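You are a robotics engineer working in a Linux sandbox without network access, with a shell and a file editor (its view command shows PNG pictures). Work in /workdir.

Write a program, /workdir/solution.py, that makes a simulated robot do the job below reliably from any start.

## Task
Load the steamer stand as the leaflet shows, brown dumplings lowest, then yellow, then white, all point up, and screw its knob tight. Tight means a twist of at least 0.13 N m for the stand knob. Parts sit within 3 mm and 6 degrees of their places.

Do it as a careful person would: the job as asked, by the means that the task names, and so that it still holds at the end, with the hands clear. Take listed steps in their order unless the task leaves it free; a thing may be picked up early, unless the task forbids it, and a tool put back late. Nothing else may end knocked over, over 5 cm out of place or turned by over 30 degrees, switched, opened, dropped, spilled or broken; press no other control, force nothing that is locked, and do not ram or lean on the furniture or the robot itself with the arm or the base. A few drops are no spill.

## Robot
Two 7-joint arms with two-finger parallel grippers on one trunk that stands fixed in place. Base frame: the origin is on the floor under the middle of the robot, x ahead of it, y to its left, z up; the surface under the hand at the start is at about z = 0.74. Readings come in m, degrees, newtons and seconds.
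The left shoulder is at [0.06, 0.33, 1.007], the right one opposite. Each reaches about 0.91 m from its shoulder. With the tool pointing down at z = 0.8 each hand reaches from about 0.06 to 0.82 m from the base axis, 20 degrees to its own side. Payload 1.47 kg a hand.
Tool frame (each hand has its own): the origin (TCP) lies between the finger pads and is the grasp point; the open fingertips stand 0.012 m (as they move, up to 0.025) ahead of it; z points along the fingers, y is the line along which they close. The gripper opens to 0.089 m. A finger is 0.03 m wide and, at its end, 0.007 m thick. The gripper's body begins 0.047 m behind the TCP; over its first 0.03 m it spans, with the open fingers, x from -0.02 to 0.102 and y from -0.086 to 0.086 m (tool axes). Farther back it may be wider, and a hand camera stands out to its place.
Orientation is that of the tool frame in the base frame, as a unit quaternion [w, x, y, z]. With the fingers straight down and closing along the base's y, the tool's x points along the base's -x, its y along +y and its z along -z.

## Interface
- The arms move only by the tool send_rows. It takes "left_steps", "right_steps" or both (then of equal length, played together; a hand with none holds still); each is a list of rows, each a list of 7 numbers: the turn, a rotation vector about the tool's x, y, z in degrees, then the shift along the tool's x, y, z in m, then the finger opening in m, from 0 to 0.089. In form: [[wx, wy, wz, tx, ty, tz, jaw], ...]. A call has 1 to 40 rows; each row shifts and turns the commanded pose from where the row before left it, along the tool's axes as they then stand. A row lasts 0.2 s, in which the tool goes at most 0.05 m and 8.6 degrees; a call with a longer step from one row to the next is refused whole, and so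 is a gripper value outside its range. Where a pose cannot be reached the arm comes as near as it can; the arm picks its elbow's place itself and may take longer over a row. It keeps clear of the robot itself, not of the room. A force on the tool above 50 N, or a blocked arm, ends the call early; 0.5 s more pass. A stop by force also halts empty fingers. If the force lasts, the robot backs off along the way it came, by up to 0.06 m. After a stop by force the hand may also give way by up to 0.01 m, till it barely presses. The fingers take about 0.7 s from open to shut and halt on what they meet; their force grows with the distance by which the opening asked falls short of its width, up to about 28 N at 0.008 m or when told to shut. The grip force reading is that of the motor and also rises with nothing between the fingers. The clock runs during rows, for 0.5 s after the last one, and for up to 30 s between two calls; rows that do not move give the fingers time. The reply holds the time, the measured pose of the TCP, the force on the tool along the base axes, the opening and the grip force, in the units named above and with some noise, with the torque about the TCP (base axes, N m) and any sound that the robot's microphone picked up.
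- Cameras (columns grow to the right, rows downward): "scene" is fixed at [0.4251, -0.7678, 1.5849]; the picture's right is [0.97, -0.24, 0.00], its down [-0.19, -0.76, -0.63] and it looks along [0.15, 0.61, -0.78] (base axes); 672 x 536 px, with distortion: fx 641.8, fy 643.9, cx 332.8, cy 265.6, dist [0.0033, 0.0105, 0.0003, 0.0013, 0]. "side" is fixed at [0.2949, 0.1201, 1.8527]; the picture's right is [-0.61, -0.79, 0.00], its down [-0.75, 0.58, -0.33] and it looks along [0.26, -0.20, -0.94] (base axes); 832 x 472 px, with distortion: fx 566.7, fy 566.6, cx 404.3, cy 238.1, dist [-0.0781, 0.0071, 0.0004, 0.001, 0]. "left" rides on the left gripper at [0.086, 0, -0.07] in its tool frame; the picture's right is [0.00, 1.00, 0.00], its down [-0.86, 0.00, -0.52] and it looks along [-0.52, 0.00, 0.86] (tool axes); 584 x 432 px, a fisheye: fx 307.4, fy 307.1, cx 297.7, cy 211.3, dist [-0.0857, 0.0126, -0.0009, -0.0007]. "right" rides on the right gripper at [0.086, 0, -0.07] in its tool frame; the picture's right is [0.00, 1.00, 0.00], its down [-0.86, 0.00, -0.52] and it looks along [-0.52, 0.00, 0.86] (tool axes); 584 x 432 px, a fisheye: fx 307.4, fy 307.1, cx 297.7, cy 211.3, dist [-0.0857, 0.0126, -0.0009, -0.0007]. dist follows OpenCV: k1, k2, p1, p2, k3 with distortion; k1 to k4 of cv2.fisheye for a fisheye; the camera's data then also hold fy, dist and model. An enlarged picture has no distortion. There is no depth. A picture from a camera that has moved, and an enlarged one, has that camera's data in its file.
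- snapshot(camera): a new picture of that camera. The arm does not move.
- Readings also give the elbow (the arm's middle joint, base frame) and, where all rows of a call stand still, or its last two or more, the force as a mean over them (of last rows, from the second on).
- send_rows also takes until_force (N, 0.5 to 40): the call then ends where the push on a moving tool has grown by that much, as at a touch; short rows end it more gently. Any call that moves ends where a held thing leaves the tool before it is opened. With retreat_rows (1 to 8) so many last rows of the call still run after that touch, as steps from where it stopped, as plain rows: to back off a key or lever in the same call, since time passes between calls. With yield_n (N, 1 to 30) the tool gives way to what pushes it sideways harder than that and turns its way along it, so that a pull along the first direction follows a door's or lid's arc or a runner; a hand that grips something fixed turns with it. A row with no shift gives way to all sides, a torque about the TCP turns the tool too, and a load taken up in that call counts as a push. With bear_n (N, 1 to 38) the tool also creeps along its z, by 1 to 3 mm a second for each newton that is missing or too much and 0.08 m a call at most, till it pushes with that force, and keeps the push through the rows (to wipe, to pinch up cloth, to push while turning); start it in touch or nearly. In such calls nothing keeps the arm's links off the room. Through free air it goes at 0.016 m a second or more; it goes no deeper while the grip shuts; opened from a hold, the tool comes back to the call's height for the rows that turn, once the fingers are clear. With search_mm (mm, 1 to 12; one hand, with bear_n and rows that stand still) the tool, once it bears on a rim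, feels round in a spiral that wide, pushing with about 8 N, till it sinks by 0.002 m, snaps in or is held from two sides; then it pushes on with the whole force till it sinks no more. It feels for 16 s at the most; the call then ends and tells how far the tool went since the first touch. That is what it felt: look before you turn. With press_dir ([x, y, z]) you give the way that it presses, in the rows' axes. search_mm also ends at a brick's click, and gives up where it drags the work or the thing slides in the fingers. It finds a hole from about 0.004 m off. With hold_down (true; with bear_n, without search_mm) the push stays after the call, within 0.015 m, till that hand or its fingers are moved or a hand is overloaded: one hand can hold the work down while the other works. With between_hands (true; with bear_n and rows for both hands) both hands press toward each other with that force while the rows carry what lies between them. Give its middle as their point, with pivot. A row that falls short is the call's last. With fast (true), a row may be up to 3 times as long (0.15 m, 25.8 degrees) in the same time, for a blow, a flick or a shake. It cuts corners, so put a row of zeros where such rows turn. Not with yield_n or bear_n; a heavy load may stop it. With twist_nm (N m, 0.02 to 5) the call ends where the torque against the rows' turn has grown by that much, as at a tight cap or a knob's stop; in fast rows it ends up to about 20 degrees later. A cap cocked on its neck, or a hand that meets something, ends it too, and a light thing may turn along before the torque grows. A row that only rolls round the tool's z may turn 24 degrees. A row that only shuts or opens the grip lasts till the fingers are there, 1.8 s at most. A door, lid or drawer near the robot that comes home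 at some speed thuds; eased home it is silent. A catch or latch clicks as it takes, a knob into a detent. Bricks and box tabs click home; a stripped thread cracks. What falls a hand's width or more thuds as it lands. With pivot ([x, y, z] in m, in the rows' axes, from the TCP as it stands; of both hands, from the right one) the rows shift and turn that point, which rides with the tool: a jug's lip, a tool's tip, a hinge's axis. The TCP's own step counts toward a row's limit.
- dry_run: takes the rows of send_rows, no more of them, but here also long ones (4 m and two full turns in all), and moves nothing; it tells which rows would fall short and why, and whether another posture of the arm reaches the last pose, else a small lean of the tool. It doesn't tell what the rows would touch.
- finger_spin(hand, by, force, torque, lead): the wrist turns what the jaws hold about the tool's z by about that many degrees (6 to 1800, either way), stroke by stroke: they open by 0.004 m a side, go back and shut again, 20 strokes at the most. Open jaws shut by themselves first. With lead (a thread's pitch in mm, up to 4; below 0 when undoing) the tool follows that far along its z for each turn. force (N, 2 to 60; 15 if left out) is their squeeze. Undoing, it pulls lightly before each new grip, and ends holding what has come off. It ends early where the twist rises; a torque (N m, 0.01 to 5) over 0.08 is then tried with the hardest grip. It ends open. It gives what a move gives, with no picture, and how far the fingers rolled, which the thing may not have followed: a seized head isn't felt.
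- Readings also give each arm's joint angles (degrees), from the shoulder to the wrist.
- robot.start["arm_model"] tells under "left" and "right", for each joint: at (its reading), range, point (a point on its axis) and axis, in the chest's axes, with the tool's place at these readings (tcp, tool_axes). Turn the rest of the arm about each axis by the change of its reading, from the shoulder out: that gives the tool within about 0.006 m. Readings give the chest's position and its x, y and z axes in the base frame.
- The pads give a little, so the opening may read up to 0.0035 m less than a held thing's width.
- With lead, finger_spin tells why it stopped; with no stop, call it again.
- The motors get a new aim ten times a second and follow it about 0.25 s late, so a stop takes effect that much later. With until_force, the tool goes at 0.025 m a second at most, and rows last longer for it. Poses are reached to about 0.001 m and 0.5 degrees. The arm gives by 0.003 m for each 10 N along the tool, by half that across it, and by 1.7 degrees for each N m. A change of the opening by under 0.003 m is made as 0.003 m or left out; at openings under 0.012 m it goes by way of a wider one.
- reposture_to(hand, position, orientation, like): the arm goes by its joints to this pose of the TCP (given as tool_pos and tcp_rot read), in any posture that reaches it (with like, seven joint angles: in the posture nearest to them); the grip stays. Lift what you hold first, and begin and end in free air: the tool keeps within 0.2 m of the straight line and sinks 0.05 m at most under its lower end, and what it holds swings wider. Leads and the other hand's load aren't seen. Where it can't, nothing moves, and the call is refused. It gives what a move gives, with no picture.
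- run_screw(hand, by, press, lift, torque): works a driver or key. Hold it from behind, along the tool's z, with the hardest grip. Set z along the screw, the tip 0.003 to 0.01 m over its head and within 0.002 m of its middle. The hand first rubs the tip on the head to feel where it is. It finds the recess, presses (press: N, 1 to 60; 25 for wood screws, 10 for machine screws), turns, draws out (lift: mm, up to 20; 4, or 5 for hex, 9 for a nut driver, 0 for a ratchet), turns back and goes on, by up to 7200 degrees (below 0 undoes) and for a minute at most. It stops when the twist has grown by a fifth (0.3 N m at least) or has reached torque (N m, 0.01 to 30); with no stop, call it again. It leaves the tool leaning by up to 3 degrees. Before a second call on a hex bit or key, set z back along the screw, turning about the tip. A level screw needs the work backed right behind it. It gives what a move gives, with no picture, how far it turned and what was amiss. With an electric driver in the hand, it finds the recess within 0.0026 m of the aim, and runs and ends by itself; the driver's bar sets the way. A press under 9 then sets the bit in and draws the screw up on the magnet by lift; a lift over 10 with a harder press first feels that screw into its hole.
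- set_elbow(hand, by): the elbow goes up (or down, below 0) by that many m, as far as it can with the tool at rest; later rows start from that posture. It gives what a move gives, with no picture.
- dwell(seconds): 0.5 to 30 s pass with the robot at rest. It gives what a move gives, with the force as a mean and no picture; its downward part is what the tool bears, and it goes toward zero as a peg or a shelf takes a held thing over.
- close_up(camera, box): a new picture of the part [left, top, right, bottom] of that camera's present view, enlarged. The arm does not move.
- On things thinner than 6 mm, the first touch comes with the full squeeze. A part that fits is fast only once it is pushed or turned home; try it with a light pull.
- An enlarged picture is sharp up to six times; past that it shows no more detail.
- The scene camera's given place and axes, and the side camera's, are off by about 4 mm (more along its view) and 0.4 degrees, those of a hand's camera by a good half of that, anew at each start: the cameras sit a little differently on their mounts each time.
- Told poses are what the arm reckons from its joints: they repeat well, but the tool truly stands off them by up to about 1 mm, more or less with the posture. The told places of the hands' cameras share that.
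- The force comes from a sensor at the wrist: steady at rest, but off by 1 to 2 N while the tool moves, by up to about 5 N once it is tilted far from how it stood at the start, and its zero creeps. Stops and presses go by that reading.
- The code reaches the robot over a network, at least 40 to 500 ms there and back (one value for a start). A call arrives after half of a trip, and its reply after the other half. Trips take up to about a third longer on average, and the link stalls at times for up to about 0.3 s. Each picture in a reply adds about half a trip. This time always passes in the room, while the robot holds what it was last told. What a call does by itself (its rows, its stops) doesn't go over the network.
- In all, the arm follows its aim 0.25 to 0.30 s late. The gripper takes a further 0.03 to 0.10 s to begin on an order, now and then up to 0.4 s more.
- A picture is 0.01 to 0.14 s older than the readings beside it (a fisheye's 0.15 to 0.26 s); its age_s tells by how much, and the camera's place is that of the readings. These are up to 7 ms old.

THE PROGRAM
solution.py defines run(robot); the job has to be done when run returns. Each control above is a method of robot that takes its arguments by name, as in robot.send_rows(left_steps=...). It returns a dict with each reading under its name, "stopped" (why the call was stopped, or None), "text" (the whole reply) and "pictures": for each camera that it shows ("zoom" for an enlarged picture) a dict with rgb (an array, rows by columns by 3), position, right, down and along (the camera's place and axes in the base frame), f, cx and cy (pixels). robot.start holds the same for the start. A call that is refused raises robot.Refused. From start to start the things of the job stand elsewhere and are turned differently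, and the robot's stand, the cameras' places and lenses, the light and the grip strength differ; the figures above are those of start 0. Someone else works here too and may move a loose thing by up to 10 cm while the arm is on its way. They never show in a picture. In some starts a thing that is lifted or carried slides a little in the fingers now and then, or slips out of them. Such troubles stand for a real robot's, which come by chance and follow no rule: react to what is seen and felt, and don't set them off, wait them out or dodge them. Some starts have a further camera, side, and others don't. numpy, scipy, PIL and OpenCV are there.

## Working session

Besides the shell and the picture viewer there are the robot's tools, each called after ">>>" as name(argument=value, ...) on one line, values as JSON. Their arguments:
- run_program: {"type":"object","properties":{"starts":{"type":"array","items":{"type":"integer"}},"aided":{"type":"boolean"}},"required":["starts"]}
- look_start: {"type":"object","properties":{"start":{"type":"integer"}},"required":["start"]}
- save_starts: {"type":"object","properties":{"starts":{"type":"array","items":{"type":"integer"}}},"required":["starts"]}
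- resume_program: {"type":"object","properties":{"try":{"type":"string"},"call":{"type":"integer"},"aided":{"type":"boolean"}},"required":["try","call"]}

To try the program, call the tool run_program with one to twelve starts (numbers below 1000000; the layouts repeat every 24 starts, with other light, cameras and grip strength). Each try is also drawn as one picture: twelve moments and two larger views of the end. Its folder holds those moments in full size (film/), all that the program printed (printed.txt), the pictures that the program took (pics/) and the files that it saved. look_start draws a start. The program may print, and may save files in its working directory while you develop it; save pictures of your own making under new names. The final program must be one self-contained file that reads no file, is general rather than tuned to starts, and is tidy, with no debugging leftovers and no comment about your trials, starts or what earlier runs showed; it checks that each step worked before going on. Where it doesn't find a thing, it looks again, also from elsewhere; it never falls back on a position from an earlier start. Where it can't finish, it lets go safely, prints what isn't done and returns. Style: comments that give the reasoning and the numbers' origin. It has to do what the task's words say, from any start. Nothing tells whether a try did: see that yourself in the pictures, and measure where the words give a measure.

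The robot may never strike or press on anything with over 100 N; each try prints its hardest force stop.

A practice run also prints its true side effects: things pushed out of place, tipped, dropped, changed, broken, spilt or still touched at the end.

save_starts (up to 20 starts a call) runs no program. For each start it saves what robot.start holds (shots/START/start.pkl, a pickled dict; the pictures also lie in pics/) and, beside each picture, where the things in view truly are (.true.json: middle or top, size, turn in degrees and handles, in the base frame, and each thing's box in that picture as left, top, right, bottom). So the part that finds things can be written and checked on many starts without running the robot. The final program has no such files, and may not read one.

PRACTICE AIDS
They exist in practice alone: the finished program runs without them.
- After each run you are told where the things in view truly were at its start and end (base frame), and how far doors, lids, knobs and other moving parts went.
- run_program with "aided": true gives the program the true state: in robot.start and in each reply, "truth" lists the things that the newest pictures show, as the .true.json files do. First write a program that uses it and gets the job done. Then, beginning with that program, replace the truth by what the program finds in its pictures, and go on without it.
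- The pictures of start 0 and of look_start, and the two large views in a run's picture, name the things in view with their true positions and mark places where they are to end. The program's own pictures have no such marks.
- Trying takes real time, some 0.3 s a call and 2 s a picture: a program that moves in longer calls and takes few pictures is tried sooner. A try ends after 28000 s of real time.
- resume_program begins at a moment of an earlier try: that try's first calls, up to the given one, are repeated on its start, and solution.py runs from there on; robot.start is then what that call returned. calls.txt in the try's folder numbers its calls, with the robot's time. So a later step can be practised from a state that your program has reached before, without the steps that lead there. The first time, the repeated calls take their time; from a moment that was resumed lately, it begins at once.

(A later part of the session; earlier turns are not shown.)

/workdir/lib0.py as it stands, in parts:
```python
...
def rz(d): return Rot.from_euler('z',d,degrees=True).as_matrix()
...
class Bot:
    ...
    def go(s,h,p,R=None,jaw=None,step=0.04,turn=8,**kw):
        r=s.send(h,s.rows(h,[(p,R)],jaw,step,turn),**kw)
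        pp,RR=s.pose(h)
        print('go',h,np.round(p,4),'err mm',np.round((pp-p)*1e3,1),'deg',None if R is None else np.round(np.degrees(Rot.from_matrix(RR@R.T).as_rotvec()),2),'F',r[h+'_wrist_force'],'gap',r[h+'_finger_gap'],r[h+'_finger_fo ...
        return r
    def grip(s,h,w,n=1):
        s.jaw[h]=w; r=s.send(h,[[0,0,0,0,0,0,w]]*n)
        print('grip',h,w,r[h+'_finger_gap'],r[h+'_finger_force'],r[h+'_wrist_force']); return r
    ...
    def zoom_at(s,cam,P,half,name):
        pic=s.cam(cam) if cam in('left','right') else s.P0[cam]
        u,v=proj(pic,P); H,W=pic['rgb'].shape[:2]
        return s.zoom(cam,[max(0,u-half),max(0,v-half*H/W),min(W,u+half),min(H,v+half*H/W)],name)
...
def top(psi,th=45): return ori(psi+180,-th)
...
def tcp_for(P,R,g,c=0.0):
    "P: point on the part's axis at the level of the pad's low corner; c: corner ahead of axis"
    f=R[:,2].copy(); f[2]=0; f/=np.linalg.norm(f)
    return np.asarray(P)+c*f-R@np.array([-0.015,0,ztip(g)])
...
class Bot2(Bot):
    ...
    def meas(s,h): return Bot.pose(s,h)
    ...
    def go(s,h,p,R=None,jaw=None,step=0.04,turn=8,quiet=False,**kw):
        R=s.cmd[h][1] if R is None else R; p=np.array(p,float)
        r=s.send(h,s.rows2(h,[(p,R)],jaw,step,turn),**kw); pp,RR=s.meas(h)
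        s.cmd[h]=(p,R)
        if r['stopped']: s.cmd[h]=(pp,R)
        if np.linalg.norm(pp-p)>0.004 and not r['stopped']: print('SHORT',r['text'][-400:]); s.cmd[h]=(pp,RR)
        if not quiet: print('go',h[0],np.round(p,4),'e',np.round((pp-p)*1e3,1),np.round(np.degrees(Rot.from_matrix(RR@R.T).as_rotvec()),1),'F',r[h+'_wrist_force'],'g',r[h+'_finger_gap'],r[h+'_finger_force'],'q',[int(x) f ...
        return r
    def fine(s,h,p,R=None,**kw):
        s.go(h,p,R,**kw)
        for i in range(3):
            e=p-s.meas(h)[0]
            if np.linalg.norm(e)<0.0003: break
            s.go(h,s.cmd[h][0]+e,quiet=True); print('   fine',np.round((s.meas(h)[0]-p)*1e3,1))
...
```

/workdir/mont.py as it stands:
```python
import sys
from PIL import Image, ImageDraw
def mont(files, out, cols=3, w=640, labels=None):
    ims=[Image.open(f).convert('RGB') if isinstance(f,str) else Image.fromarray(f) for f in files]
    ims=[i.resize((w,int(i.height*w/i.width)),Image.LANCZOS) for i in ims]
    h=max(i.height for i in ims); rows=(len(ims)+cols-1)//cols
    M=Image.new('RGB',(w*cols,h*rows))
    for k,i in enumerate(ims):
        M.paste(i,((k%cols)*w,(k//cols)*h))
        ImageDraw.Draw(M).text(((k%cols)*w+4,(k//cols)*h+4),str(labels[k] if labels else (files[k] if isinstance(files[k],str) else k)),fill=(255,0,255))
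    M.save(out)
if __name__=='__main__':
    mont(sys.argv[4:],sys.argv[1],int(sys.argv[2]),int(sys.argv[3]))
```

>>> resume_program(try="009_start0", call=408, aided=true)

```text
start 0: the program ran to its end; ended at 629 s after 42 calls; force stops 0; side effects: none; picture: runs/010_start0/film.png
truly, at the start (base frame, m): steamer stand middle [0.645, -0.067, 0.819], turned -99.0 degrees; steamer plate middle [0.534, 0.206, 0.755], turned -87.0 degrees; brown dumpling middle [0.496, -0.224, 0.759], turned 87.0 degrees; brown dumpling middle [0.577, -0.298, 0.759], turned 127.0 degrees; brown dumpling middle [0.863, -0.427, 0.755], turned 159.0 degrees; spacer sleeve middle [0.465, -0.446, 0.755], turned 87.0 degrees; steamer plate middle [0.668, 0.293, 0.755], turned -87.0 degrees; yellow dumpling middle [0.581, -0.228, 0.759], turned 96.0 degrees; yellow dumpling middle [0.752, -0.227, 0.755], turned 174.0 degrees; yellow dumpling middle [0.489, -0.364, 0.759], turned 176.0 degrees; spacer sleeve middle [0.531, -0.449, 0.755], turned 87.0 degrees; steamer plate middle [0.676, 0.133, 0.755], turned -87.0 degrees; white dumpling middle [0.65, -0.303, 0.759], turned -157.0 degrees; white dumpling middle [0.492, -0.294, 0.759], turned 145.0 degrees; white dumpling middle [0.574, -0.368, 0.759], turned -175.0 degrees; spacer sleeve middle [0.597, -0.452, 0.755], turned 87.0 degrees
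truly, at the end (base frame, m): steamer stand middle [0.644, -0.066, 0.819], turned -100.0 degrees; steamer plate middle [0.645, -0.066, 0.765], turned -127.0 degrees; brown dumpling middle [0.674, -0.09, 0.772], turned 128.0 degrees; brown dumpling middle [0.649, -0.03, 0.772], turned 92.0 degrees; brown dumpling middle [0.61, -0.081, 0.772], turned -172.0 degrees; steamer plate middle [0.644, -0.066, 0.809], turned -127.0 degrees; yellow dumpling middle [0.674, -0.091, 0.816], turned 164.0 degrees; yellow dumpling middle [0.649, -0.03, 0.816], turned 130.0 degrees; yellow dumpling middle [0.611, -0.081, 0.816], turned 178.0 degrees; steamer plate middle [0.645, -0.066, 0.853], turned 138.0 degrees; white dumpling middle [0.618, -0.093, 0.86], turned -177.0 degrees; white dumpling middle [0.685, -0.073, 0.86], turned 25.0 degrees; white dumpling middle [0.633, -0.027, 0.86], turned 113.0 degrees; spacer sleeve middle [0.645, -0.067, 0.875], turned -163.0 degrees; stand knob middle [0.644, -0.066, 0.902], turned -67.0 degrees; steamer leaflet middle [0.901, -0.115, 0.873], turned -85.0 degrees
 0.02, 0.0] 0.0422 0.1 j7 -105.4
grip 607.7 None [0.6445, -0.0667, 0.8892] F [1.6, 1.3, 0.0] M [0.0, 0.03, 0.01] 0.0293 28.1 j7 -105.4
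turn 610.8 None [0.6446, -0.0664, 0.8849] F [-1.7, -0.5, 8.6] M [0.02, 0.02, 0.02] 0.0327 23.9 j7 117.6
[('steamer stand', [0.644, -0.067, 0.819], -100.0), ('stand knob', [0.644, -0.067, 0.903], 48.0)]
open 613.4 None [0.6441, -0.066, 0.8847] F [-0.1, 0.1, 1.5] M [0.04, 0.06, -0.01] 0.0426 0.1 j7 117.6
back 616.6 None [0.6444, -0.0665, 0.8781] F [2.9, -0.4, 2.5] M [0.0, 0.01, 0.01] 0.0426 0.0 j7 -106.1
grip 617.9 None [0.6436, -0.066, 0.878] F [0.3, 1.0, 3.1] M [-0.08, -0.05, 0.01] 0.0262 25.4 j7 -105.8
turn 621.2 stopped in row 7 (right hand): the torque grew by the amount asked; the commanded pose is  [0.6446, -0.0662, 0.8778] F [0.6, 0.5, 1.3] M [0.02, -0.03, -0.03] 0.0262 25.6 j7 -1.2
[('steamer stand', [0.644, -0.067, 0.819], -100.0), ('stand knob', [0.644, -0.067, 0.902], -66.0)]
[0.2772, -0.2679, 1.2021]
right joints allow a turn about the tool's z of: [190.0, -190.0]
chest position: [0.0, -0.0, 1.007]
chest axes: [[1.0, 0.0, 0.0], [0.0, 1.0, 0.0], [0.0, 0.0, 1.0]]
stopped in row 7 (right hand): the torque grew by the amount asked; the commanded pose is now the measured one
tight 622.7 stopped in row 2 (right hand): the torque grew by the amount asked; the commanded pose is  [0.6446, -0.0662, 0.8778] F [0.5, 0.3, 0.2] M [0.01, -0.02, -0.04] 0.0262 25.5 j7 -0.9
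[('steamer stand', [0.644, -0.067, 0.819], -100.0), ('stand knob', [0.644, -0.067, 0.902], -66.0)]
tight 624.1 stopped in row 2 (right hand): the torque grew by the amount asked; the commanded pose is  [0.6447, -0.0661, 0.8778] F [-0.4, -0.4, 0.6] M [0.06, -0.05, -0.05] 0.0262 25.8 j7 -0.6
[('steamer stand', [0.644, -0.067, 0.819], -100.0), ('stand knob', [0.644, -0.067, 0.902], -67.0)]
tight 625.4 stopped in row 2 (right hand): the torque grew by the amount asked; the commanded pose is  [0.6447, -0.0661, 0.8778] F [-0.5, -0.3, 1.0] M [0.02, 0.01, -0.04] 0.0262 25.6 j7 -0.2
[('steamer stand', [0.644, -0.067, 0.819], -100.0), ('stand knob', [0.644, -0.067, 0.902], -67.0)]
open 626.9 None [0.6455, -0.0669, 0.8793] F [0.6, -1.7, 2.6] M [0.0, 0.02, 0.0] 0.0452 0.0 j7 -0.3
[('steamer stand', [0.644, -0.066, 0.819], -100.0), ('stand knob', [0.644, -0.066, 0.902], -67.0)]
up 628.4 None [0.6447, -0.0656, 0.9179] F [-0.2, -0.2, 0.3] M [0.03, -0.05, 0.0] 0.0452 0.2 j7 -0.8
[('steamer stand', [0.644, -0.066, 0.819], -100.0), ('stand knob', [0.644, -0.066, 0.902], -67.0)]
```

```bash
cd /workdir; head -32 runs/010_start0/printed.txt | cut -c1-200
```

```text
begin 565.4 None [0.6447, -0.0668, 0.9255] F [0.2, -0.4, -0.2] M [-0.01, 0.01, 0.0] 0.03 28.1 j7 13.8
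[('steamer stand', [0.644, -0.068, 0.819], -99.0), ('stand knob', [0.644, -0.067, 0.908], 90.0)]
grip 568.0 None [0.6447, -0.0668, 0.9252] F [0.1, -0.2, -0.5] M [0.03, 0.01, 0.0] 0.03 27.6 j7 13.8
turn 569.9 None [0.6444, -0.0671, 0.923] F [-4.5, -3.0, 10.5] M [-0.1, 0.05, 0.01] 0.03 27.9 j7 125.3
[('steamer stand', [0.644, -0.067, 0.82], -100.0), ('stand knob', [0.644, -0.066, 0.906], -30.0)]
open 571.8 None [0.6443, -0.0672, 0.9231] F [0.4, 0.0, -0.1] M [0.0, 0.05, 0.0] 0.0422 0.0 j7 125.5
back 575.4 None [0.6443, -0.0668, 0.9152] F [0.3, -0.3, -0.1] M [0.04, 0.03, 0.0] 0.0422 0.0 j7 -119.6
grip 577.0 None [0.6443, -0.0666, 0.9155] F [1.5, 2.0, 0.0] M [0.01, 0.03, 0.0] 0.0293 27.5 j7 -119.5
turn 580.9 None [0.6446, -0.0664, 0.9147] F [-3.6, -0.5, 10.1] M [-0.1, 0.21, 0.02] 0.0293 28.0 j7 104.5
[('steamer stand', [0.644, -0.066, 0.819], -100.0), ('stand knob', [0.644, -0.066, 0.905], 89.0)]
open 582.8 None [0.6445, -0.0664, 0.9147] F [0.2, 0.0, -0.2] M [0.0, 0.01, 0.0] 0.0422 0.1 j7 104.7
back 586.0 None [0.6438, -0.0679, 0.9067] F [-0.1, 0.2, -0.3] M [-0.03, -0.01, 0.0] 0.0422 0.1 j7 -121.1
grip 587.6 None [0.644, -0.0661, 0.9065] F [0.4, 1.0, -0.1] M [-0.01, 0.05, 0.0] 0.0293 28.1 j7 -120.9
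turn 590.9 None [0.6445, -0.0668, 0.9058] F [-3.5, -2.0, 10.6] M [-0.1, 0.24, 0.02] 0.0293 28.0 j7 121.1
[('steamer stand', [0.644, -0.066, 0.819], -100.0), ('stand knob', [0.644, -0.066, 0.904], -171.0)]
open 592.8 None [0.6445, -0.0669, 0.9058] F [0.2, 0.0, 0.1] M [0.0, 0.02, 0.0] 0.0422 0.1 j7 121.1
back 596.4 None [0.6441, -0.0667, 0.8982] F [0.8, -0.3, 0.0] M [0.04, 0.12, 0.0] 0.0422 0.0 j7 -123.0
grip 597.7 None [0.6441, -0.0662, 0.8981] F [1.0, 1.4, -0.1] M [0.02, 0.01, 0.0] 0.0293 28.3 j7 -123.0
turn 601.1 None [0.6447, -0.0667, 0.8972] F [-3.9, -1.5, 10.0] M [-0.07, 0.04, 0.02] 0.0293 27.6 j7 119.1
[('steamer stand', [0.644, -0.066, 0.819], -100.0), ('stand knob', [0.645, -0.066, 0.903], -71.0)]
open 602.9 None [0.6447, -0.0668, 0.8973] F [0.2, -0.4, -0.2] M [0.05, 0.02, 0.0] 0.0422 0.1 j7 119.2
back 606.1 None [0.6441, -0.0666, 0.8884] F [0.2, 0.0, -0.2] M [0.01, 0.02, 0.0] 0.0422 0.1 j7 -105.4
grip 607.7 None [0.6445, -0.0667, 0.8892] F [1.6, 1.3, 0.0] M [0.0, 0.03, 0.01] 0.0293 28.1 j7 -105.4
turn 610.8 None [0.6446, -0.0664, 0.8849] F [-1.7, -0.5, 8.6] M [0.02, 0.02, 0.02] 0.0327 23.9 j7 117.6
[('steamer stand', [0.644, -0.067, 0.819], -100.0), ('stand knob', [0.644, -0.067, 0.903], 48.0)]
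open 613.4 None [0.6441, -0.066, 0.8847] F [-0.1, 0.1, 1.5] M [0.04, 0.06, -0.01] 0.0426 0.1 j7 117.6
back 616.6 None [0.6444, -0.0665, 0.8781] F [2.9, -0.4, 2.5] M [0.0, 0.01, 0.01] 0.0426 0.0 j7 -106.1
grip 617.9 None [0.6436, -0.066, 0.878] F [0.3, 1.0, 3.1] M [-0.08, -0.05, 0.01] 0.0262 25.4 j7 -105.8
turn 621.2 stopped in row 7 (right hand): the torque grew by the amount asked; the commanded pose is  [0.6446, -0.0662, 0.8778] F [0.6, 0.5, 1.3] M [0.02, -0.03, -0.03] 0.0262 25.6 j7 -1.2
[('steamer stand', [0.644, -0.067, 0.819], -100.0), ('stand knob', [0.644, -0.067, 0.902], -66.0)]
[0.2772, -0.2679, 1.2021]
right joints allow a turn about the tool's z of: [190.0, -190.0]
```

```bash
cd /workdir
cat > exp/e8.py <<'EOF'
def run(robot):
    b=Bot2(robot); T=robot.start
    st=np.array([0.645,-0.067,0.74]); tip=st+0.159*U
    def show(h,tag):
        r=b.last; print(tag,r['time_s'],r['stopped'] and r['stopped'][:70],r[h+'_tool_pos'],'F',r[h+'_wrist_force'],'M',r[h+'_wrist_torque'],r[h+'_finger_gap'],r[h+'_finger_force'],'j7',r[h+'_joint angles'][6])
    def tr(): print([(t['name'],t['centre'],t['yaw'],t['tilt']) for t in robot.snapshot(camera='right')['truth'] if 'stand' in t['name']])
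    K=np.array([0.641,-0.452,0.744+0.009]); R=top(0); p=tcp_for(K,R,0.03)
    b.go('right',p+0.01*U,R,jaw=0.046); b.fine('right',p,R); b.grip('right',0.0); b.zoom_at('right',K+0.015*U,60,'k0')
    b.go('right',p+0.02*U,step=0.01); b.go('right',np.r_[p[:2],0.96]); R=top(24)
    hov=tcp_for(tip+0.014*U,R,0.03); b.go('right',hov+0.02*U,R); b.fine('right',hov); b.zoom_at('right',tip,100,'k1')
    b.go('right',hov-0.02*U,step=0.003,until_force=6); show('right','touch'); print('bottom',b.meas('right')[0][2]-hov[2]+0.904); tr()
    b.grip('right',0.044); tr(); b.go('right',hov+0.04*U); b.zoom_at('right',tip,60,'k2'); tr()
    h='right'; R=top(24,0); P=np.r_[st[:2],0.915]
    b.go(h,P+0.05*U,R); b.fine(h,P,R); show(h,'at')
    def roll(deg,dz,rate,**kw):
        n=int(np.ceil(abs(deg)/rate)); b.last=robot.send_rows(**{h+'_steps':[[0,0,deg/n,0,0,dz/n,b.jaw[h]]]*n},**kw)
        p,R=b.cmd[h]; b.cmd[h]=(p+dz*R[:,2],R@rz(deg)) if not b.last['stopped'] else b.meas(h)
    for k in range(12):
        j=b.last[h+'_joint angles'][6]; roll(-150-j,0,24); show(h,'back')
        b.grip(h,0.0); b.go(h,b.cmd[h][0]-0.003*U,quiet=True); show(h,'press')
        j=b.last[h+'_joint angles'][6]; roll(150-j,0.0008,20,twist_nm=0.08); show(h,'turn'); tr()
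        if b.last['stopped']:
            for i in range(5):
                b.go(h,b.cmd[h][0]-(15-b.last[h+'_wrist_force'][2])*0.0003*U,quiet=True); show(h,'press')
                roll(20,0,2,twist_nm=0.06); show(h,'tight'); tr()
                if b.last[h+'_wrist_torque'][2]>0.22: break
            break
        b.go(h,b.cmd[h][0]+0.003*U,quiet=True); b.grip(h,0.042); show(h,'open')
    b.go(h,b.meas(h)[0]+0.003*U,quiet=True); b.grip(h,0.045); show(h,'open'); b.go(h,P+0.05*U); tr()
EOF
cat lib0.py exp/e8.py > solution.py
```

```text
(no output)
```

>>> resume_program(try="007_start0", call=385, aided=true)

```text
start 0: the program ran to its end; ended at 672 s after 101 calls; force stops 0; side effects: none; picture: runs/011_start0/film.png
truly, at the start (base frame, m): steamer stand middle [0.645, -0.067, 0.819], turned -99.0 degrees; steamer plate middle [0.534, 0.206, 0.755], turned -87.0 degrees; brown dumpling middle [0.496, -0.224, 0.759], turned 87.0 degrees; brown dumpling middle [0.577, -0.298, 0.759], turned 127.0 degrees; brown dumpling middle [0.863, -0.427, 0.755], turned 159.0 degrees; spacer sleeve middle [0.465, -0.446, 0.755], turned 87.0 degrees; steamer plate middle [0.668, 0.293, 0.755], turned -87.0 degrees; yellow dumpling middle [0.581, -0.228, 0.759], turned 96.0 degrees; yellow dumpling middle [0.752, -0.227, 0.755], turned 174.0 degrees; yellow dumpling middle [0.489, -0.364, 0.759], turned 176.0 degrees; spacer sleeve middle [0.531, -0.449, 0.755], turned 87.0 degrees; steamer plate middle [0.676, 0.133, 0.755], turned -87.0 degrees; white dumpling middle [0.65, -0.303, 0.759], turned -157.0 degrees; white dumpling middle [0.492, -0.294, 0.759], turned 145.0 degrees; white dumpling middle [0.574, -0.368, 0.759], turned -175.0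 degrees; spacer sleeve middle [0.597, -0.452, 0.755], turned 87.0 degrees
truly, at the end (base frame, m): steamer stand middle [0.646, -0.067, 0.819], turned -100.0 degrees; steamer plate middle [0.646, -0.067, 0.765], turned -126.0 degrees; brown dumpling middle [0.676, -0.091, 0.772], turned 128.0 degrees; brown dumpling middle [0.65, -0.031, 0.772], turned 93.0 degrees; brown dumpling middle [0.612, -0.082, 0.772], turned -172.0 degrees; steamer plate middle [0.645, -0.067, 0.809], turned -127.0 degrees; yellow dumpling middle [0.675, -0.092, 0.816], turned 165.0 degrees; yellow dumpling middle [0.65, -0.031, 0.816], turned 131.0 degrees; yellow dumpling middle [0.612, -0.082, 0.816], turned 179.0 degrees; steamer plate middle [0.646, -0.067, 0.853], turned -127.0 degrees; white dumpling middle [0.676, -0.091, 0.86], turned -82.0 degrees; white dumpling middle [0.65, -0.031, 0.86], turned 82.0 degrees; white dumpling middle [0.61, -0.083, 0.86], turned -147.0 degrees; spacer sleeve middle [0.645, -0.066, 0.875], turned 69.0 degrees; stand knob middle [0.646, -0.067, 0.9], turned 84.0 degrees; steamer leaflet middle [0.901, -0.115, 0.873], turned -85.0 degrees
3]
right joints allow a turn about the tool's z of: [160.0, -220.0]
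chest position: [-0.0002, -0.0, 1.007]
chest axes: [[1.0, 0.0, 0.0002], [0.0, 1.0, 0.0], [-0.0002, 0.0, 1.0]]
press 661.4 None [0.6466, -0.0666, 0.9046] F [-2.6, -1.7, 6.9] M [-0.07, 0.14, -0.05] 0.0289 28.3 j7 30.1
tight 662.4 stopped in row 2 (right hand): the torque grew by the amount asked; th [0.6466, -0.0666, 0.9046] F [0.3, 0.0, 0.5] M [-0.01, 0.03, -0.08] 0.0289 28.3 j7 30.3
[('steamer stand', [0.646, -0.067, 0.819], -100.0, 0), ('stand knob', [0.646, -0.067, 0.9], 85.0, 0)]
SHORT t_wrist_force: [-1.8, -1.5, 5.8]
right_wrist_torque: [-0.04, 0.13, -0.02]
right_finger_gap: 0.0289
right_finger_force: 28.1
right_joint angles: [-0.3, 43.0, 37.8, 74.0, -26.8, 71.3, 30.2]
right_elbow: [0.2901, -0.2991, 1.193]
right joints allow a turn about the tool's z of: [160.0, -220.0]
chest position: [-0.0002, -0.0, 1.007]
chest axes: [[1.0, 0.0, 0.0002], [0.0, 1.0, 0.0], [-0.0002, 0.0, 1.0]]
press 663.6 None [0.6466, -0.0666, 0.9046] F [-1.8, -1.5, 5.8] M [-0.04, 0.13, -0.02] 0.0289 28.1 j7 30.2
tight 664.7 stopped in row 2 (right hand): the torque grew by the amount asked; th [0.6466, -0.0666, 0.9046] F [0.1, -0.1, 0.4] M [-0.01, 0.01, -0.09] 0.0289 28.0 j7 30.6
[('steamer stand', [0.646, -0.067, 0.819], -100.0, 0), ('stand knob', [0.646, -0.067, 0.9], 85.0, 0)]
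SHORT t_wrist_force: [-1.9, -1.5, 5.9]
right_wrist_torque: [-0.06, 0.11, -0.04]
right_finger_gap: 0.0293
right_finger_force: 27.9
right_joint angles: [-0.2, 42.9, 37.6, 74.1, -26.7, 71.2, 30.5]
right_elbow: [0.2898, -0.2987, 1.193]
right joints allow a turn about the tool's z of: [160.0, -220.0]
chest position: [-0.0002, -0.0, 1.007]
chest axes: [[1.0, 0.0, 0.0002], [0.0, 1.0, 0.0], [-0.0002, 0.0, 1.0]]
press 665.9 None [0.6467, -0.0666, 0.9046] F [-1.9, -1.5, 5.9] M [-0.06, 0.11, -0.04] 0.0293 27.9 j7 30.5
tight 667.0 stopped in row 2 (right hand): the torque grew by the amount asked; th [0.6467, -0.0666, 0.9046] F [0.5, 0.1, 0.2] M [-0.02, 0.05, -0.09] 0.0293 28.1 j7 30.9
[('steamer stand', [0.646, -0.067, 0.819], -100.0, 0), ('stand knob', [0.646, -0.067, 0.9], 84.0, 0)]
grip right 0.045 0.0452 0.1 [-0.2, -0.1, -0.1]
open 669.9 None [0.6466, -0.0666, 0.9049] F [-0.2, -0.1, -0.1] M [0.01, -0.05, 0.0] 0.0452 0.1 j7 30.7
go r [ 0.645 -0.067  0.965] e [0.2 0.4 0.1] [0.1 0.  0.1] F [0.6, 0.1, -0.3] g 0.0452 0.0 q [1, 40, 37, 67, -24, 79, 29]
[('steamer stand', [0.646, -0.067, 0.819], -100.0, 0), ('stand knob', [0.646, -0.067, 0.9], 84.0, 0)]
```

```bash
cd /workdir; grep -v "^right\|^chest\|SHORT\|fine\|^grip" runs/011_start0/printed.txt | cut -c1-190 | sed "s/steamer //;s/stand knob/knob/" | head -64; cd runs/011_start0; python3 ../../mont.py /workdir/m1.png 3 400 k0.png k1.png k2.png
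```

```text
go r [ 0.6342 -0.452   0.791 ] e [-0.7 -0.1  0.4] [ 0.1  0.1 -0.1] F [0.1, 0.0, -0.5] g 0.046 0.0 q [-32, 33, 14, 132, -18, -28, -3]
go r [ 0.6342 -0.452   0.781 ] e [-1.2  0.1  0.4] [0.2 0.1 0.1] F [-0.4, 0.3, -0.4] g 0.046 0.0 q [-31, 35, 13, 132, -18, -29, -4]
go r [ 0.6342 -0.452   0.801 ] e [-1.3  0.3  0.3] [ 0.3  0.2 -0. ] F [-0.5, 0.7, -1.1] g 0.03 27.9 q [-33, 32, 14, 132, -19, -27, -2]
go r [ 0.6342 -0.452   0.96  ] e [ 0.3  0.1 -1. ] [ 0.3  0.2 -0. ] F [-0.4, 0.3, -1.1] g 0.03 27.3 q [-84, 18, 67, 131, -35, 0, 11]
go r [ 0.6388 -0.0698  0.961 ] e [ 0.6 -2.   0.2] [ 0.1  0.1 -0.1] F [0.4, 0.1, -0.4] g 0.03 27.8 q [-8, 15, 27, 119, -50, 1, 42]
go r [ 0.6388 -0.0698  0.941 ] e [0.1 0.4 0.2] [ 0.2 -0.1  0.1] F [-0.5, 0.6, -0.5] g 0.03 27.5 q [-1, 17, 19, 119, -58, 0, 49]
STOP stopped in row 7 (right hand): the force on the tool changed by as much as was asked; the commanded pose now lies on the row's line, as far along as the tool got
go r [ 0.6388 -0.0698  0.921 ] e [-0.5  0.1  6.9] [ 0.2 -0.1  0.1] F [-0.7, 0.4, -0.8] g 0.03 27.3 q [5, 18, 12, 118, -64, -3, 56]
touch 552.5 stopped in row 7 (right hand): the force on the tool changed by as muc [0.6383, -0.0697, 0.9279] F [-0.7, 0.4, -0.8] M [0.01, -0.21, -0.02] 0.03 27.3 j7 56.4
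bottom 0.8908761224288902
[('stand', [0.645, -0.067, 0.819], -99.0, 0), ('knob', [0.645, -0.067, 0.906], 89.0, 0)]
[('stand', [0.645, -0.067, 0.819], -99.0, 0), ('knob', [0.645, -0.067, 0.906], 89.0, 0)]
go r [ 0.6388 -0.0698  0.981 ] e [-0.2  0.2  0.4] [ 0.2 -0.1  0.1] F [-0.8, 0.5, -0.3] g 0.0441 0.0 q [-13, 14, 34, 120, -42, 4, 34]
[('stand', [0.645, -0.067, 0.819], -99.0, 0), ('knob', [0.645, -0.067, 0.906], 89.0, 0)]
go r [ 0.645 -0.067  0.965] e [ 0.1 -1.7  0.1] [-0.   0.2  0.2] F [0.1, 0.0, -0.3] g 0.0441 0.0 q [0, 42, 41, 66, -26, 80, 12]
go r [ 0.645 -0.067  0.915] e [-0.7 -1.3  0.2] [0.1 0.1 0.2] F [-0.2, -0.1, 0.1] g 0.0441 0.0 q [-2, 43, 42, 72, -28, 74, 14]
at 564.7 None [0.6453, -0.0666, 0.9159] F [0.1, -0.3, 0.1] M [0.04, 0.01, -0.01] 0.0441 0.0 j7 14.7
back 566.8 None [0.6456, -0.0675, 0.9158] F [0.5, -0.2, -0.1] M [0.02, 0.06, -0.01] 0.0441 0.1 j7 -141.5
press 569.2 None [0.6454, -0.067, 0.9159] F [-1.2, -0.7, 4.5] M [-0.01, 0.08, 0.02] 0.0293 28.0 j7 -141.4
turn 572.9 None [0.6454, -0.0662, 0.9152] F [-0.3, 1.2, 5.1] M [-0.04, 0.18, 0.02] 0.0293 28.1 j7 133.1
[('stand', [0.645, -0.067, 0.819], -100.0, 0), ('knob', [0.645, -0.067, 0.905], 157.0, 0)]
open 575.3 None [0.6459, -0.0671, 0.914] F [0.5, -0.3, -0.1] M [0.04, 0.07, 0.0] 0.0426 0.1 j7 133.0
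back 578.5 None [0.6458, -0.0677, 0.9151] F [-0.2, -0.4, 0.3] M [0.06, -0.03, -0.01] 0.0426 0.1 j7 -133.6
press 580.6 None [0.6455, -0.0664, 0.9147] F [-1.0, -0.5, 5.0] M [-0.01, 0.05, 0.01] 0.0296 27.9 j7 -133.4
turn 584.3 None [0.6454, -0.0667, 0.9141] F [-2.2, 0.0, 6.1] M [0.01, 0.12, 0.02] 0.0296 28.0 j7 133.8
[('stand', [0.645, -0.067, 0.819], -100.0, 0), ('knob', [0.645, -0.067, 0.904], -126.0, 0)]
open 586.8 None [0.6452, -0.0674, 0.9124] F [0.1, -0.4, -0.2] M [0.06, 0.0, 0.0] 0.0414 0.1 j7 133.5
back 590.0 None [0.6457, -0.0675, 0.9123] F [0.1, -0.1, -0.3] M [0.01, -0.01, 0.0] 0.0414 0.1 j7 -133.5
press 592.1 None [0.6453, -0.0665, 0.9131] F [-1.3, -0.2, 4.7] M [0.02, 0.06, 0.02] 0.0296 28.3 j7 -133.3
turn 595.9 None [0.6455, -0.0668, 0.9123] F [-2.8, -0.7, 5.1] M [0.02, 0.18, 0.02] 0.0296 28.4 j7 133.6
[('stand', [0.645, -0.067, 0.819], -100.0, 0), ('knob', [0.646, -0.067, 0.903], -49.0, 0)]
open 598.2 None [0.6455, -0.067, 0.9112] F [0.1, -0.2, 0.1] M [0.03, 0.01, 0.0] 0.0426 0.1 j7 133.6
back 601.4 None [0.645, -0.0675, 0.9115] F [0.3, -0.2, -0.1] M [0.02, 0.03, -0.01] 0.0426 0.1 j7 -133.7
press 603.7 None [0.645, -0.0665, 0.9117] F [-1.1, 0.3, 4.5] M [-0.01, 0.08, 0.02] 0.0293 27.7 j7 -133.7
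turn 607.9 None [0.6457, -0.0671, 0.9105] F [-0.6, 0.3, 4.9] M [0.01, 0.11, 0.03] 0.0296 28.1 j7 133.3
[('stand', [0.646, -0.067, 0.819], -100.0, 0), ('knob', [0.646, -0.067, 0.903], 27.0, 0)]
open 610.3 None [0.6449, -0.0674, 0.9092] F [0.4, -0.1, -0.3] M [0.02, 0.04, 0.0] 0.0426 0.0 j7 133.2
back 613.5 None [0.6449, -0.0673, 0.9093] F [0.5, 0.0, -0.2] M [0.0, 0.07, 0.0] 0.0426 0.1 j7 -132.7
press 615.8 None [0.6452, -0.0668, 0.9095] F [-1.0, -0.8, 4.1] M [-0.03, 0.08, 0.02] 0.0296 27.9 j7 -132.7
turn 619.9 None [0.6457, -0.0673, 0.9089] F [-2.3, -0.9, 5.2] M [-0.01, 0.12, 0.03] 0.0296 27.9 j7 133.5
[('stand', [0.646, -0.067, 0.819], -100.0, 0), ('knob', [0.646, -0.067, 0.902], 104.0, 0)]
open 622.4 None [0.6456, -0.0674, 0.908] F [0.1, -0.1, -0.1] M [0.01, 0.01, 0.0] 0.0414 0.0 j7 133.5
back 625.8 None [0.6452, -0.0672, 0.9084] F [0.7, -0.4, -0.3] M [0.05, 0.08, 0.0] 0.0414 0.1 j7 -133.6
press 628.4 None [0.6453, -0.0666, 0.9085] F [-0.9, -0.7, 4.4] M [0.0, 0.12, 0.01] 0.0293 28.2 j7 -133.6
turn 633.0 None [0.6457, -0.0672, 0.9078] F [0.1, 0.1, 4.7] M [0.0, 0.15, 0.01] 0.0293 27.6 j7 133.2
[('stand', [0.646, -0.067, 0.819], -100.0, 0), ('knob', [0.646, -0.067, 0.901], -179.0, 0)]
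open 635.4 None [0.6455, -0.0673, 0.907] F [0.4, 0.0, 0.1] M [0.0, 0.04, 0.01] 0.0422 0.0 j7 133.2
back 638.5 None [0.6455, -0.067, 0.907] F [0.5, -0.1, 0.0] M [0.02, 0.07, 0.0] 0.0422 0.0 j7 -133.0
press 640.6 None [0.6453, -0.0668, 0.9066] F [-0.8, -0.9, 4.7] M [-0.08, 0.1, 0.01] 0.0296 28.1 j7 -132.8
turn 644.7 None [0.6456, -0.0672, 0.9056] F [-1.3, -0.6, 4.4] M [-0.04, 0.1, 0.03] 0.0296 28.2 j7 133.3
[('stand', [0.646, -0.067, 0.819], -100.0, 0), ('knob', [0.646, -0.067, 0.9], -101.0, 0)]
open 647.2 None [0.6453, -0.0673, 0.9047] F [0.2, 0.0, 0.1] M [0.0, 0.01, 0.0] 0.0414 0.0 j7 133.3
back 650.4 None [0.6456, -0.0676, 0.9047] F [0.4, 0.1, -0.1] M [0.0, 0.04, 0.01] 0.0414 0.1 j7 -133.5
press 652.6 None [0.6452, -0.0668, 0.905] F [-1.1, -0.5, 5.0] M [-0.05, 0.05, 0.02] 0.0289 27.8 j7 -133.2
turn 655.5 stopped in row 10 (right hand): the torque grew by the amount asked; t [0.6465, -0.0667, 0.9046] F [0.0, 1.3, 0.7] M [-0.05, 0.0, -0.02] 0.0289 28.2 j7 29.6
[('stand', [0.646, -0.067, 0.819], -100.0, 0), ('knob', [0.646, -0.067, 0.9], 86.0, 0)]
press 656.7 None [0.6465, -0.0667, 0.9046] F [-2.3, -0.7, 6.0] M [-0.07, 0.08, 0.0] 0.0289 28.0 j7 29.6
tight 657.8 stopped in row 2 (right hand): the torque grew by the amount asked; th [0.6465, -0.0667, 0.9046] F [-0.2, 0.7, 0.4] M [-0.02, -0.01, -0.07] 0.0289 27.5 j7 30.0
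[('stand', [0.646, -0.067, 0.819], -100.0, 0), ('knob', [0.646, -0.067, 0.9], 86.0, 0)]
press 659.0 None [0.6465, -0.0667, 0.9046] F [-2.4, -1.2, 6.0] M [-0.06, 0.07, -0.02] 0.0289 27.5 j7 30.0
tight 660.1 stopped in row 2 (right hand): the torque grew by the amount asked; th [0.6465, -0.0667, 0.9046] F [-0.1, 0.0, 0.1] M [0.03, -0.01, -0.07] 0.0289 27.6 j7 30.2
[('stand', [0.646, -0.067, 0.819], -100.0, 0), ('knob', [0.646, -0.067, 0.9], 86.0, 0)]
press 661.4 None [0.6466, -0.0666, 0.9046] F [-2.6, -1.7, 6.9] M [-0.07, 0.14, -0.05] 0.0289 28.3 j7 30.1
tight 662.4 stopped in row 2 (right hand): the torque grew by the amount asked; th [0.6466, -0.0666, 0.9046] F [0.3, 0.0, 0.5] M [-0.01, 0.03, -0.08] 0.0289 28.3 j7 30.3
```

View /workdir/m1.png

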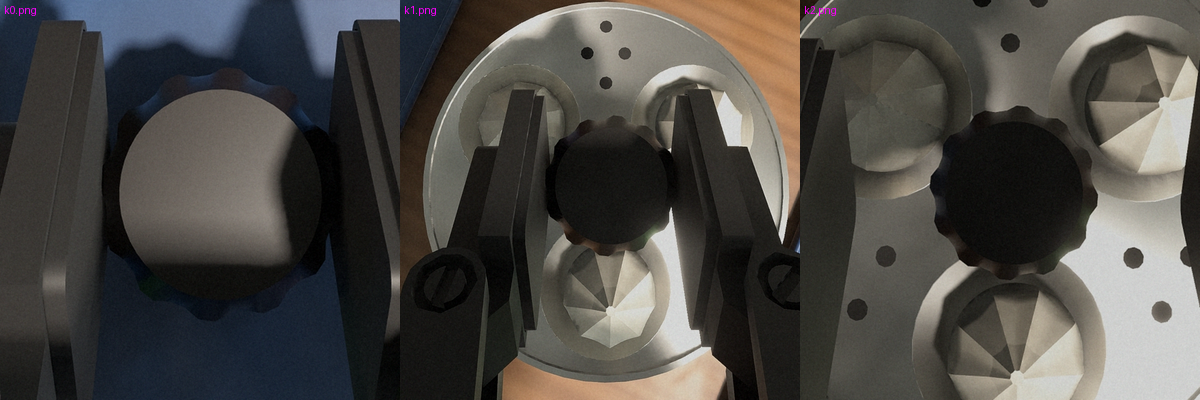

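```bash
cd /workdir; grep -n "655.5" runs/011_start0/calls.txt
cat > exp/e9.py <<'EOF'
def run(robot):
    b=Bot2(robot); h='right'
    def show(tag):
        r=b.last; print(tag,r['time_s'],r['stopped'] and r['stopped'][:50],r[h+'_tool_pos'],'F',r[h+'_wrist_force'],'M',r[h+'_wrist_torque'],r[h+'_finger_gap'],'j7',r[h+'_joint angles'][6])
    def tr(): print([(t['name'],t['centre'],t['yaw'],t['tilt']) for t in robot.snapshot(camera='right')['truth'] if 'stand' in t['name']])
    def rows(rr,**kw): b.last=robot.send_rows(right_steps=rr,**kw)
    Z=[[0,0,0,0,0,0,0]]
    show('0')
    for dz in (0.003,0.004):
        rows([[0,0,0,0,0,dz/2,0]]*2); show('press')
        for i in range(4):
            rows([[0,0,1,0,0,0,0]]*2+Z*2); show('  turn')
        tr()
    rows([[0,0,0,0,0,0.002,0]]*2); show('press')
    for i in range(14):
        rows([[0,0,-0.5,0,0,0,0]]+Z); show('  undo')
    tr()
EOF
cat lib0.py exp/e9.py > solution.py
```

```text
466:466 655.5 s send_rows
```

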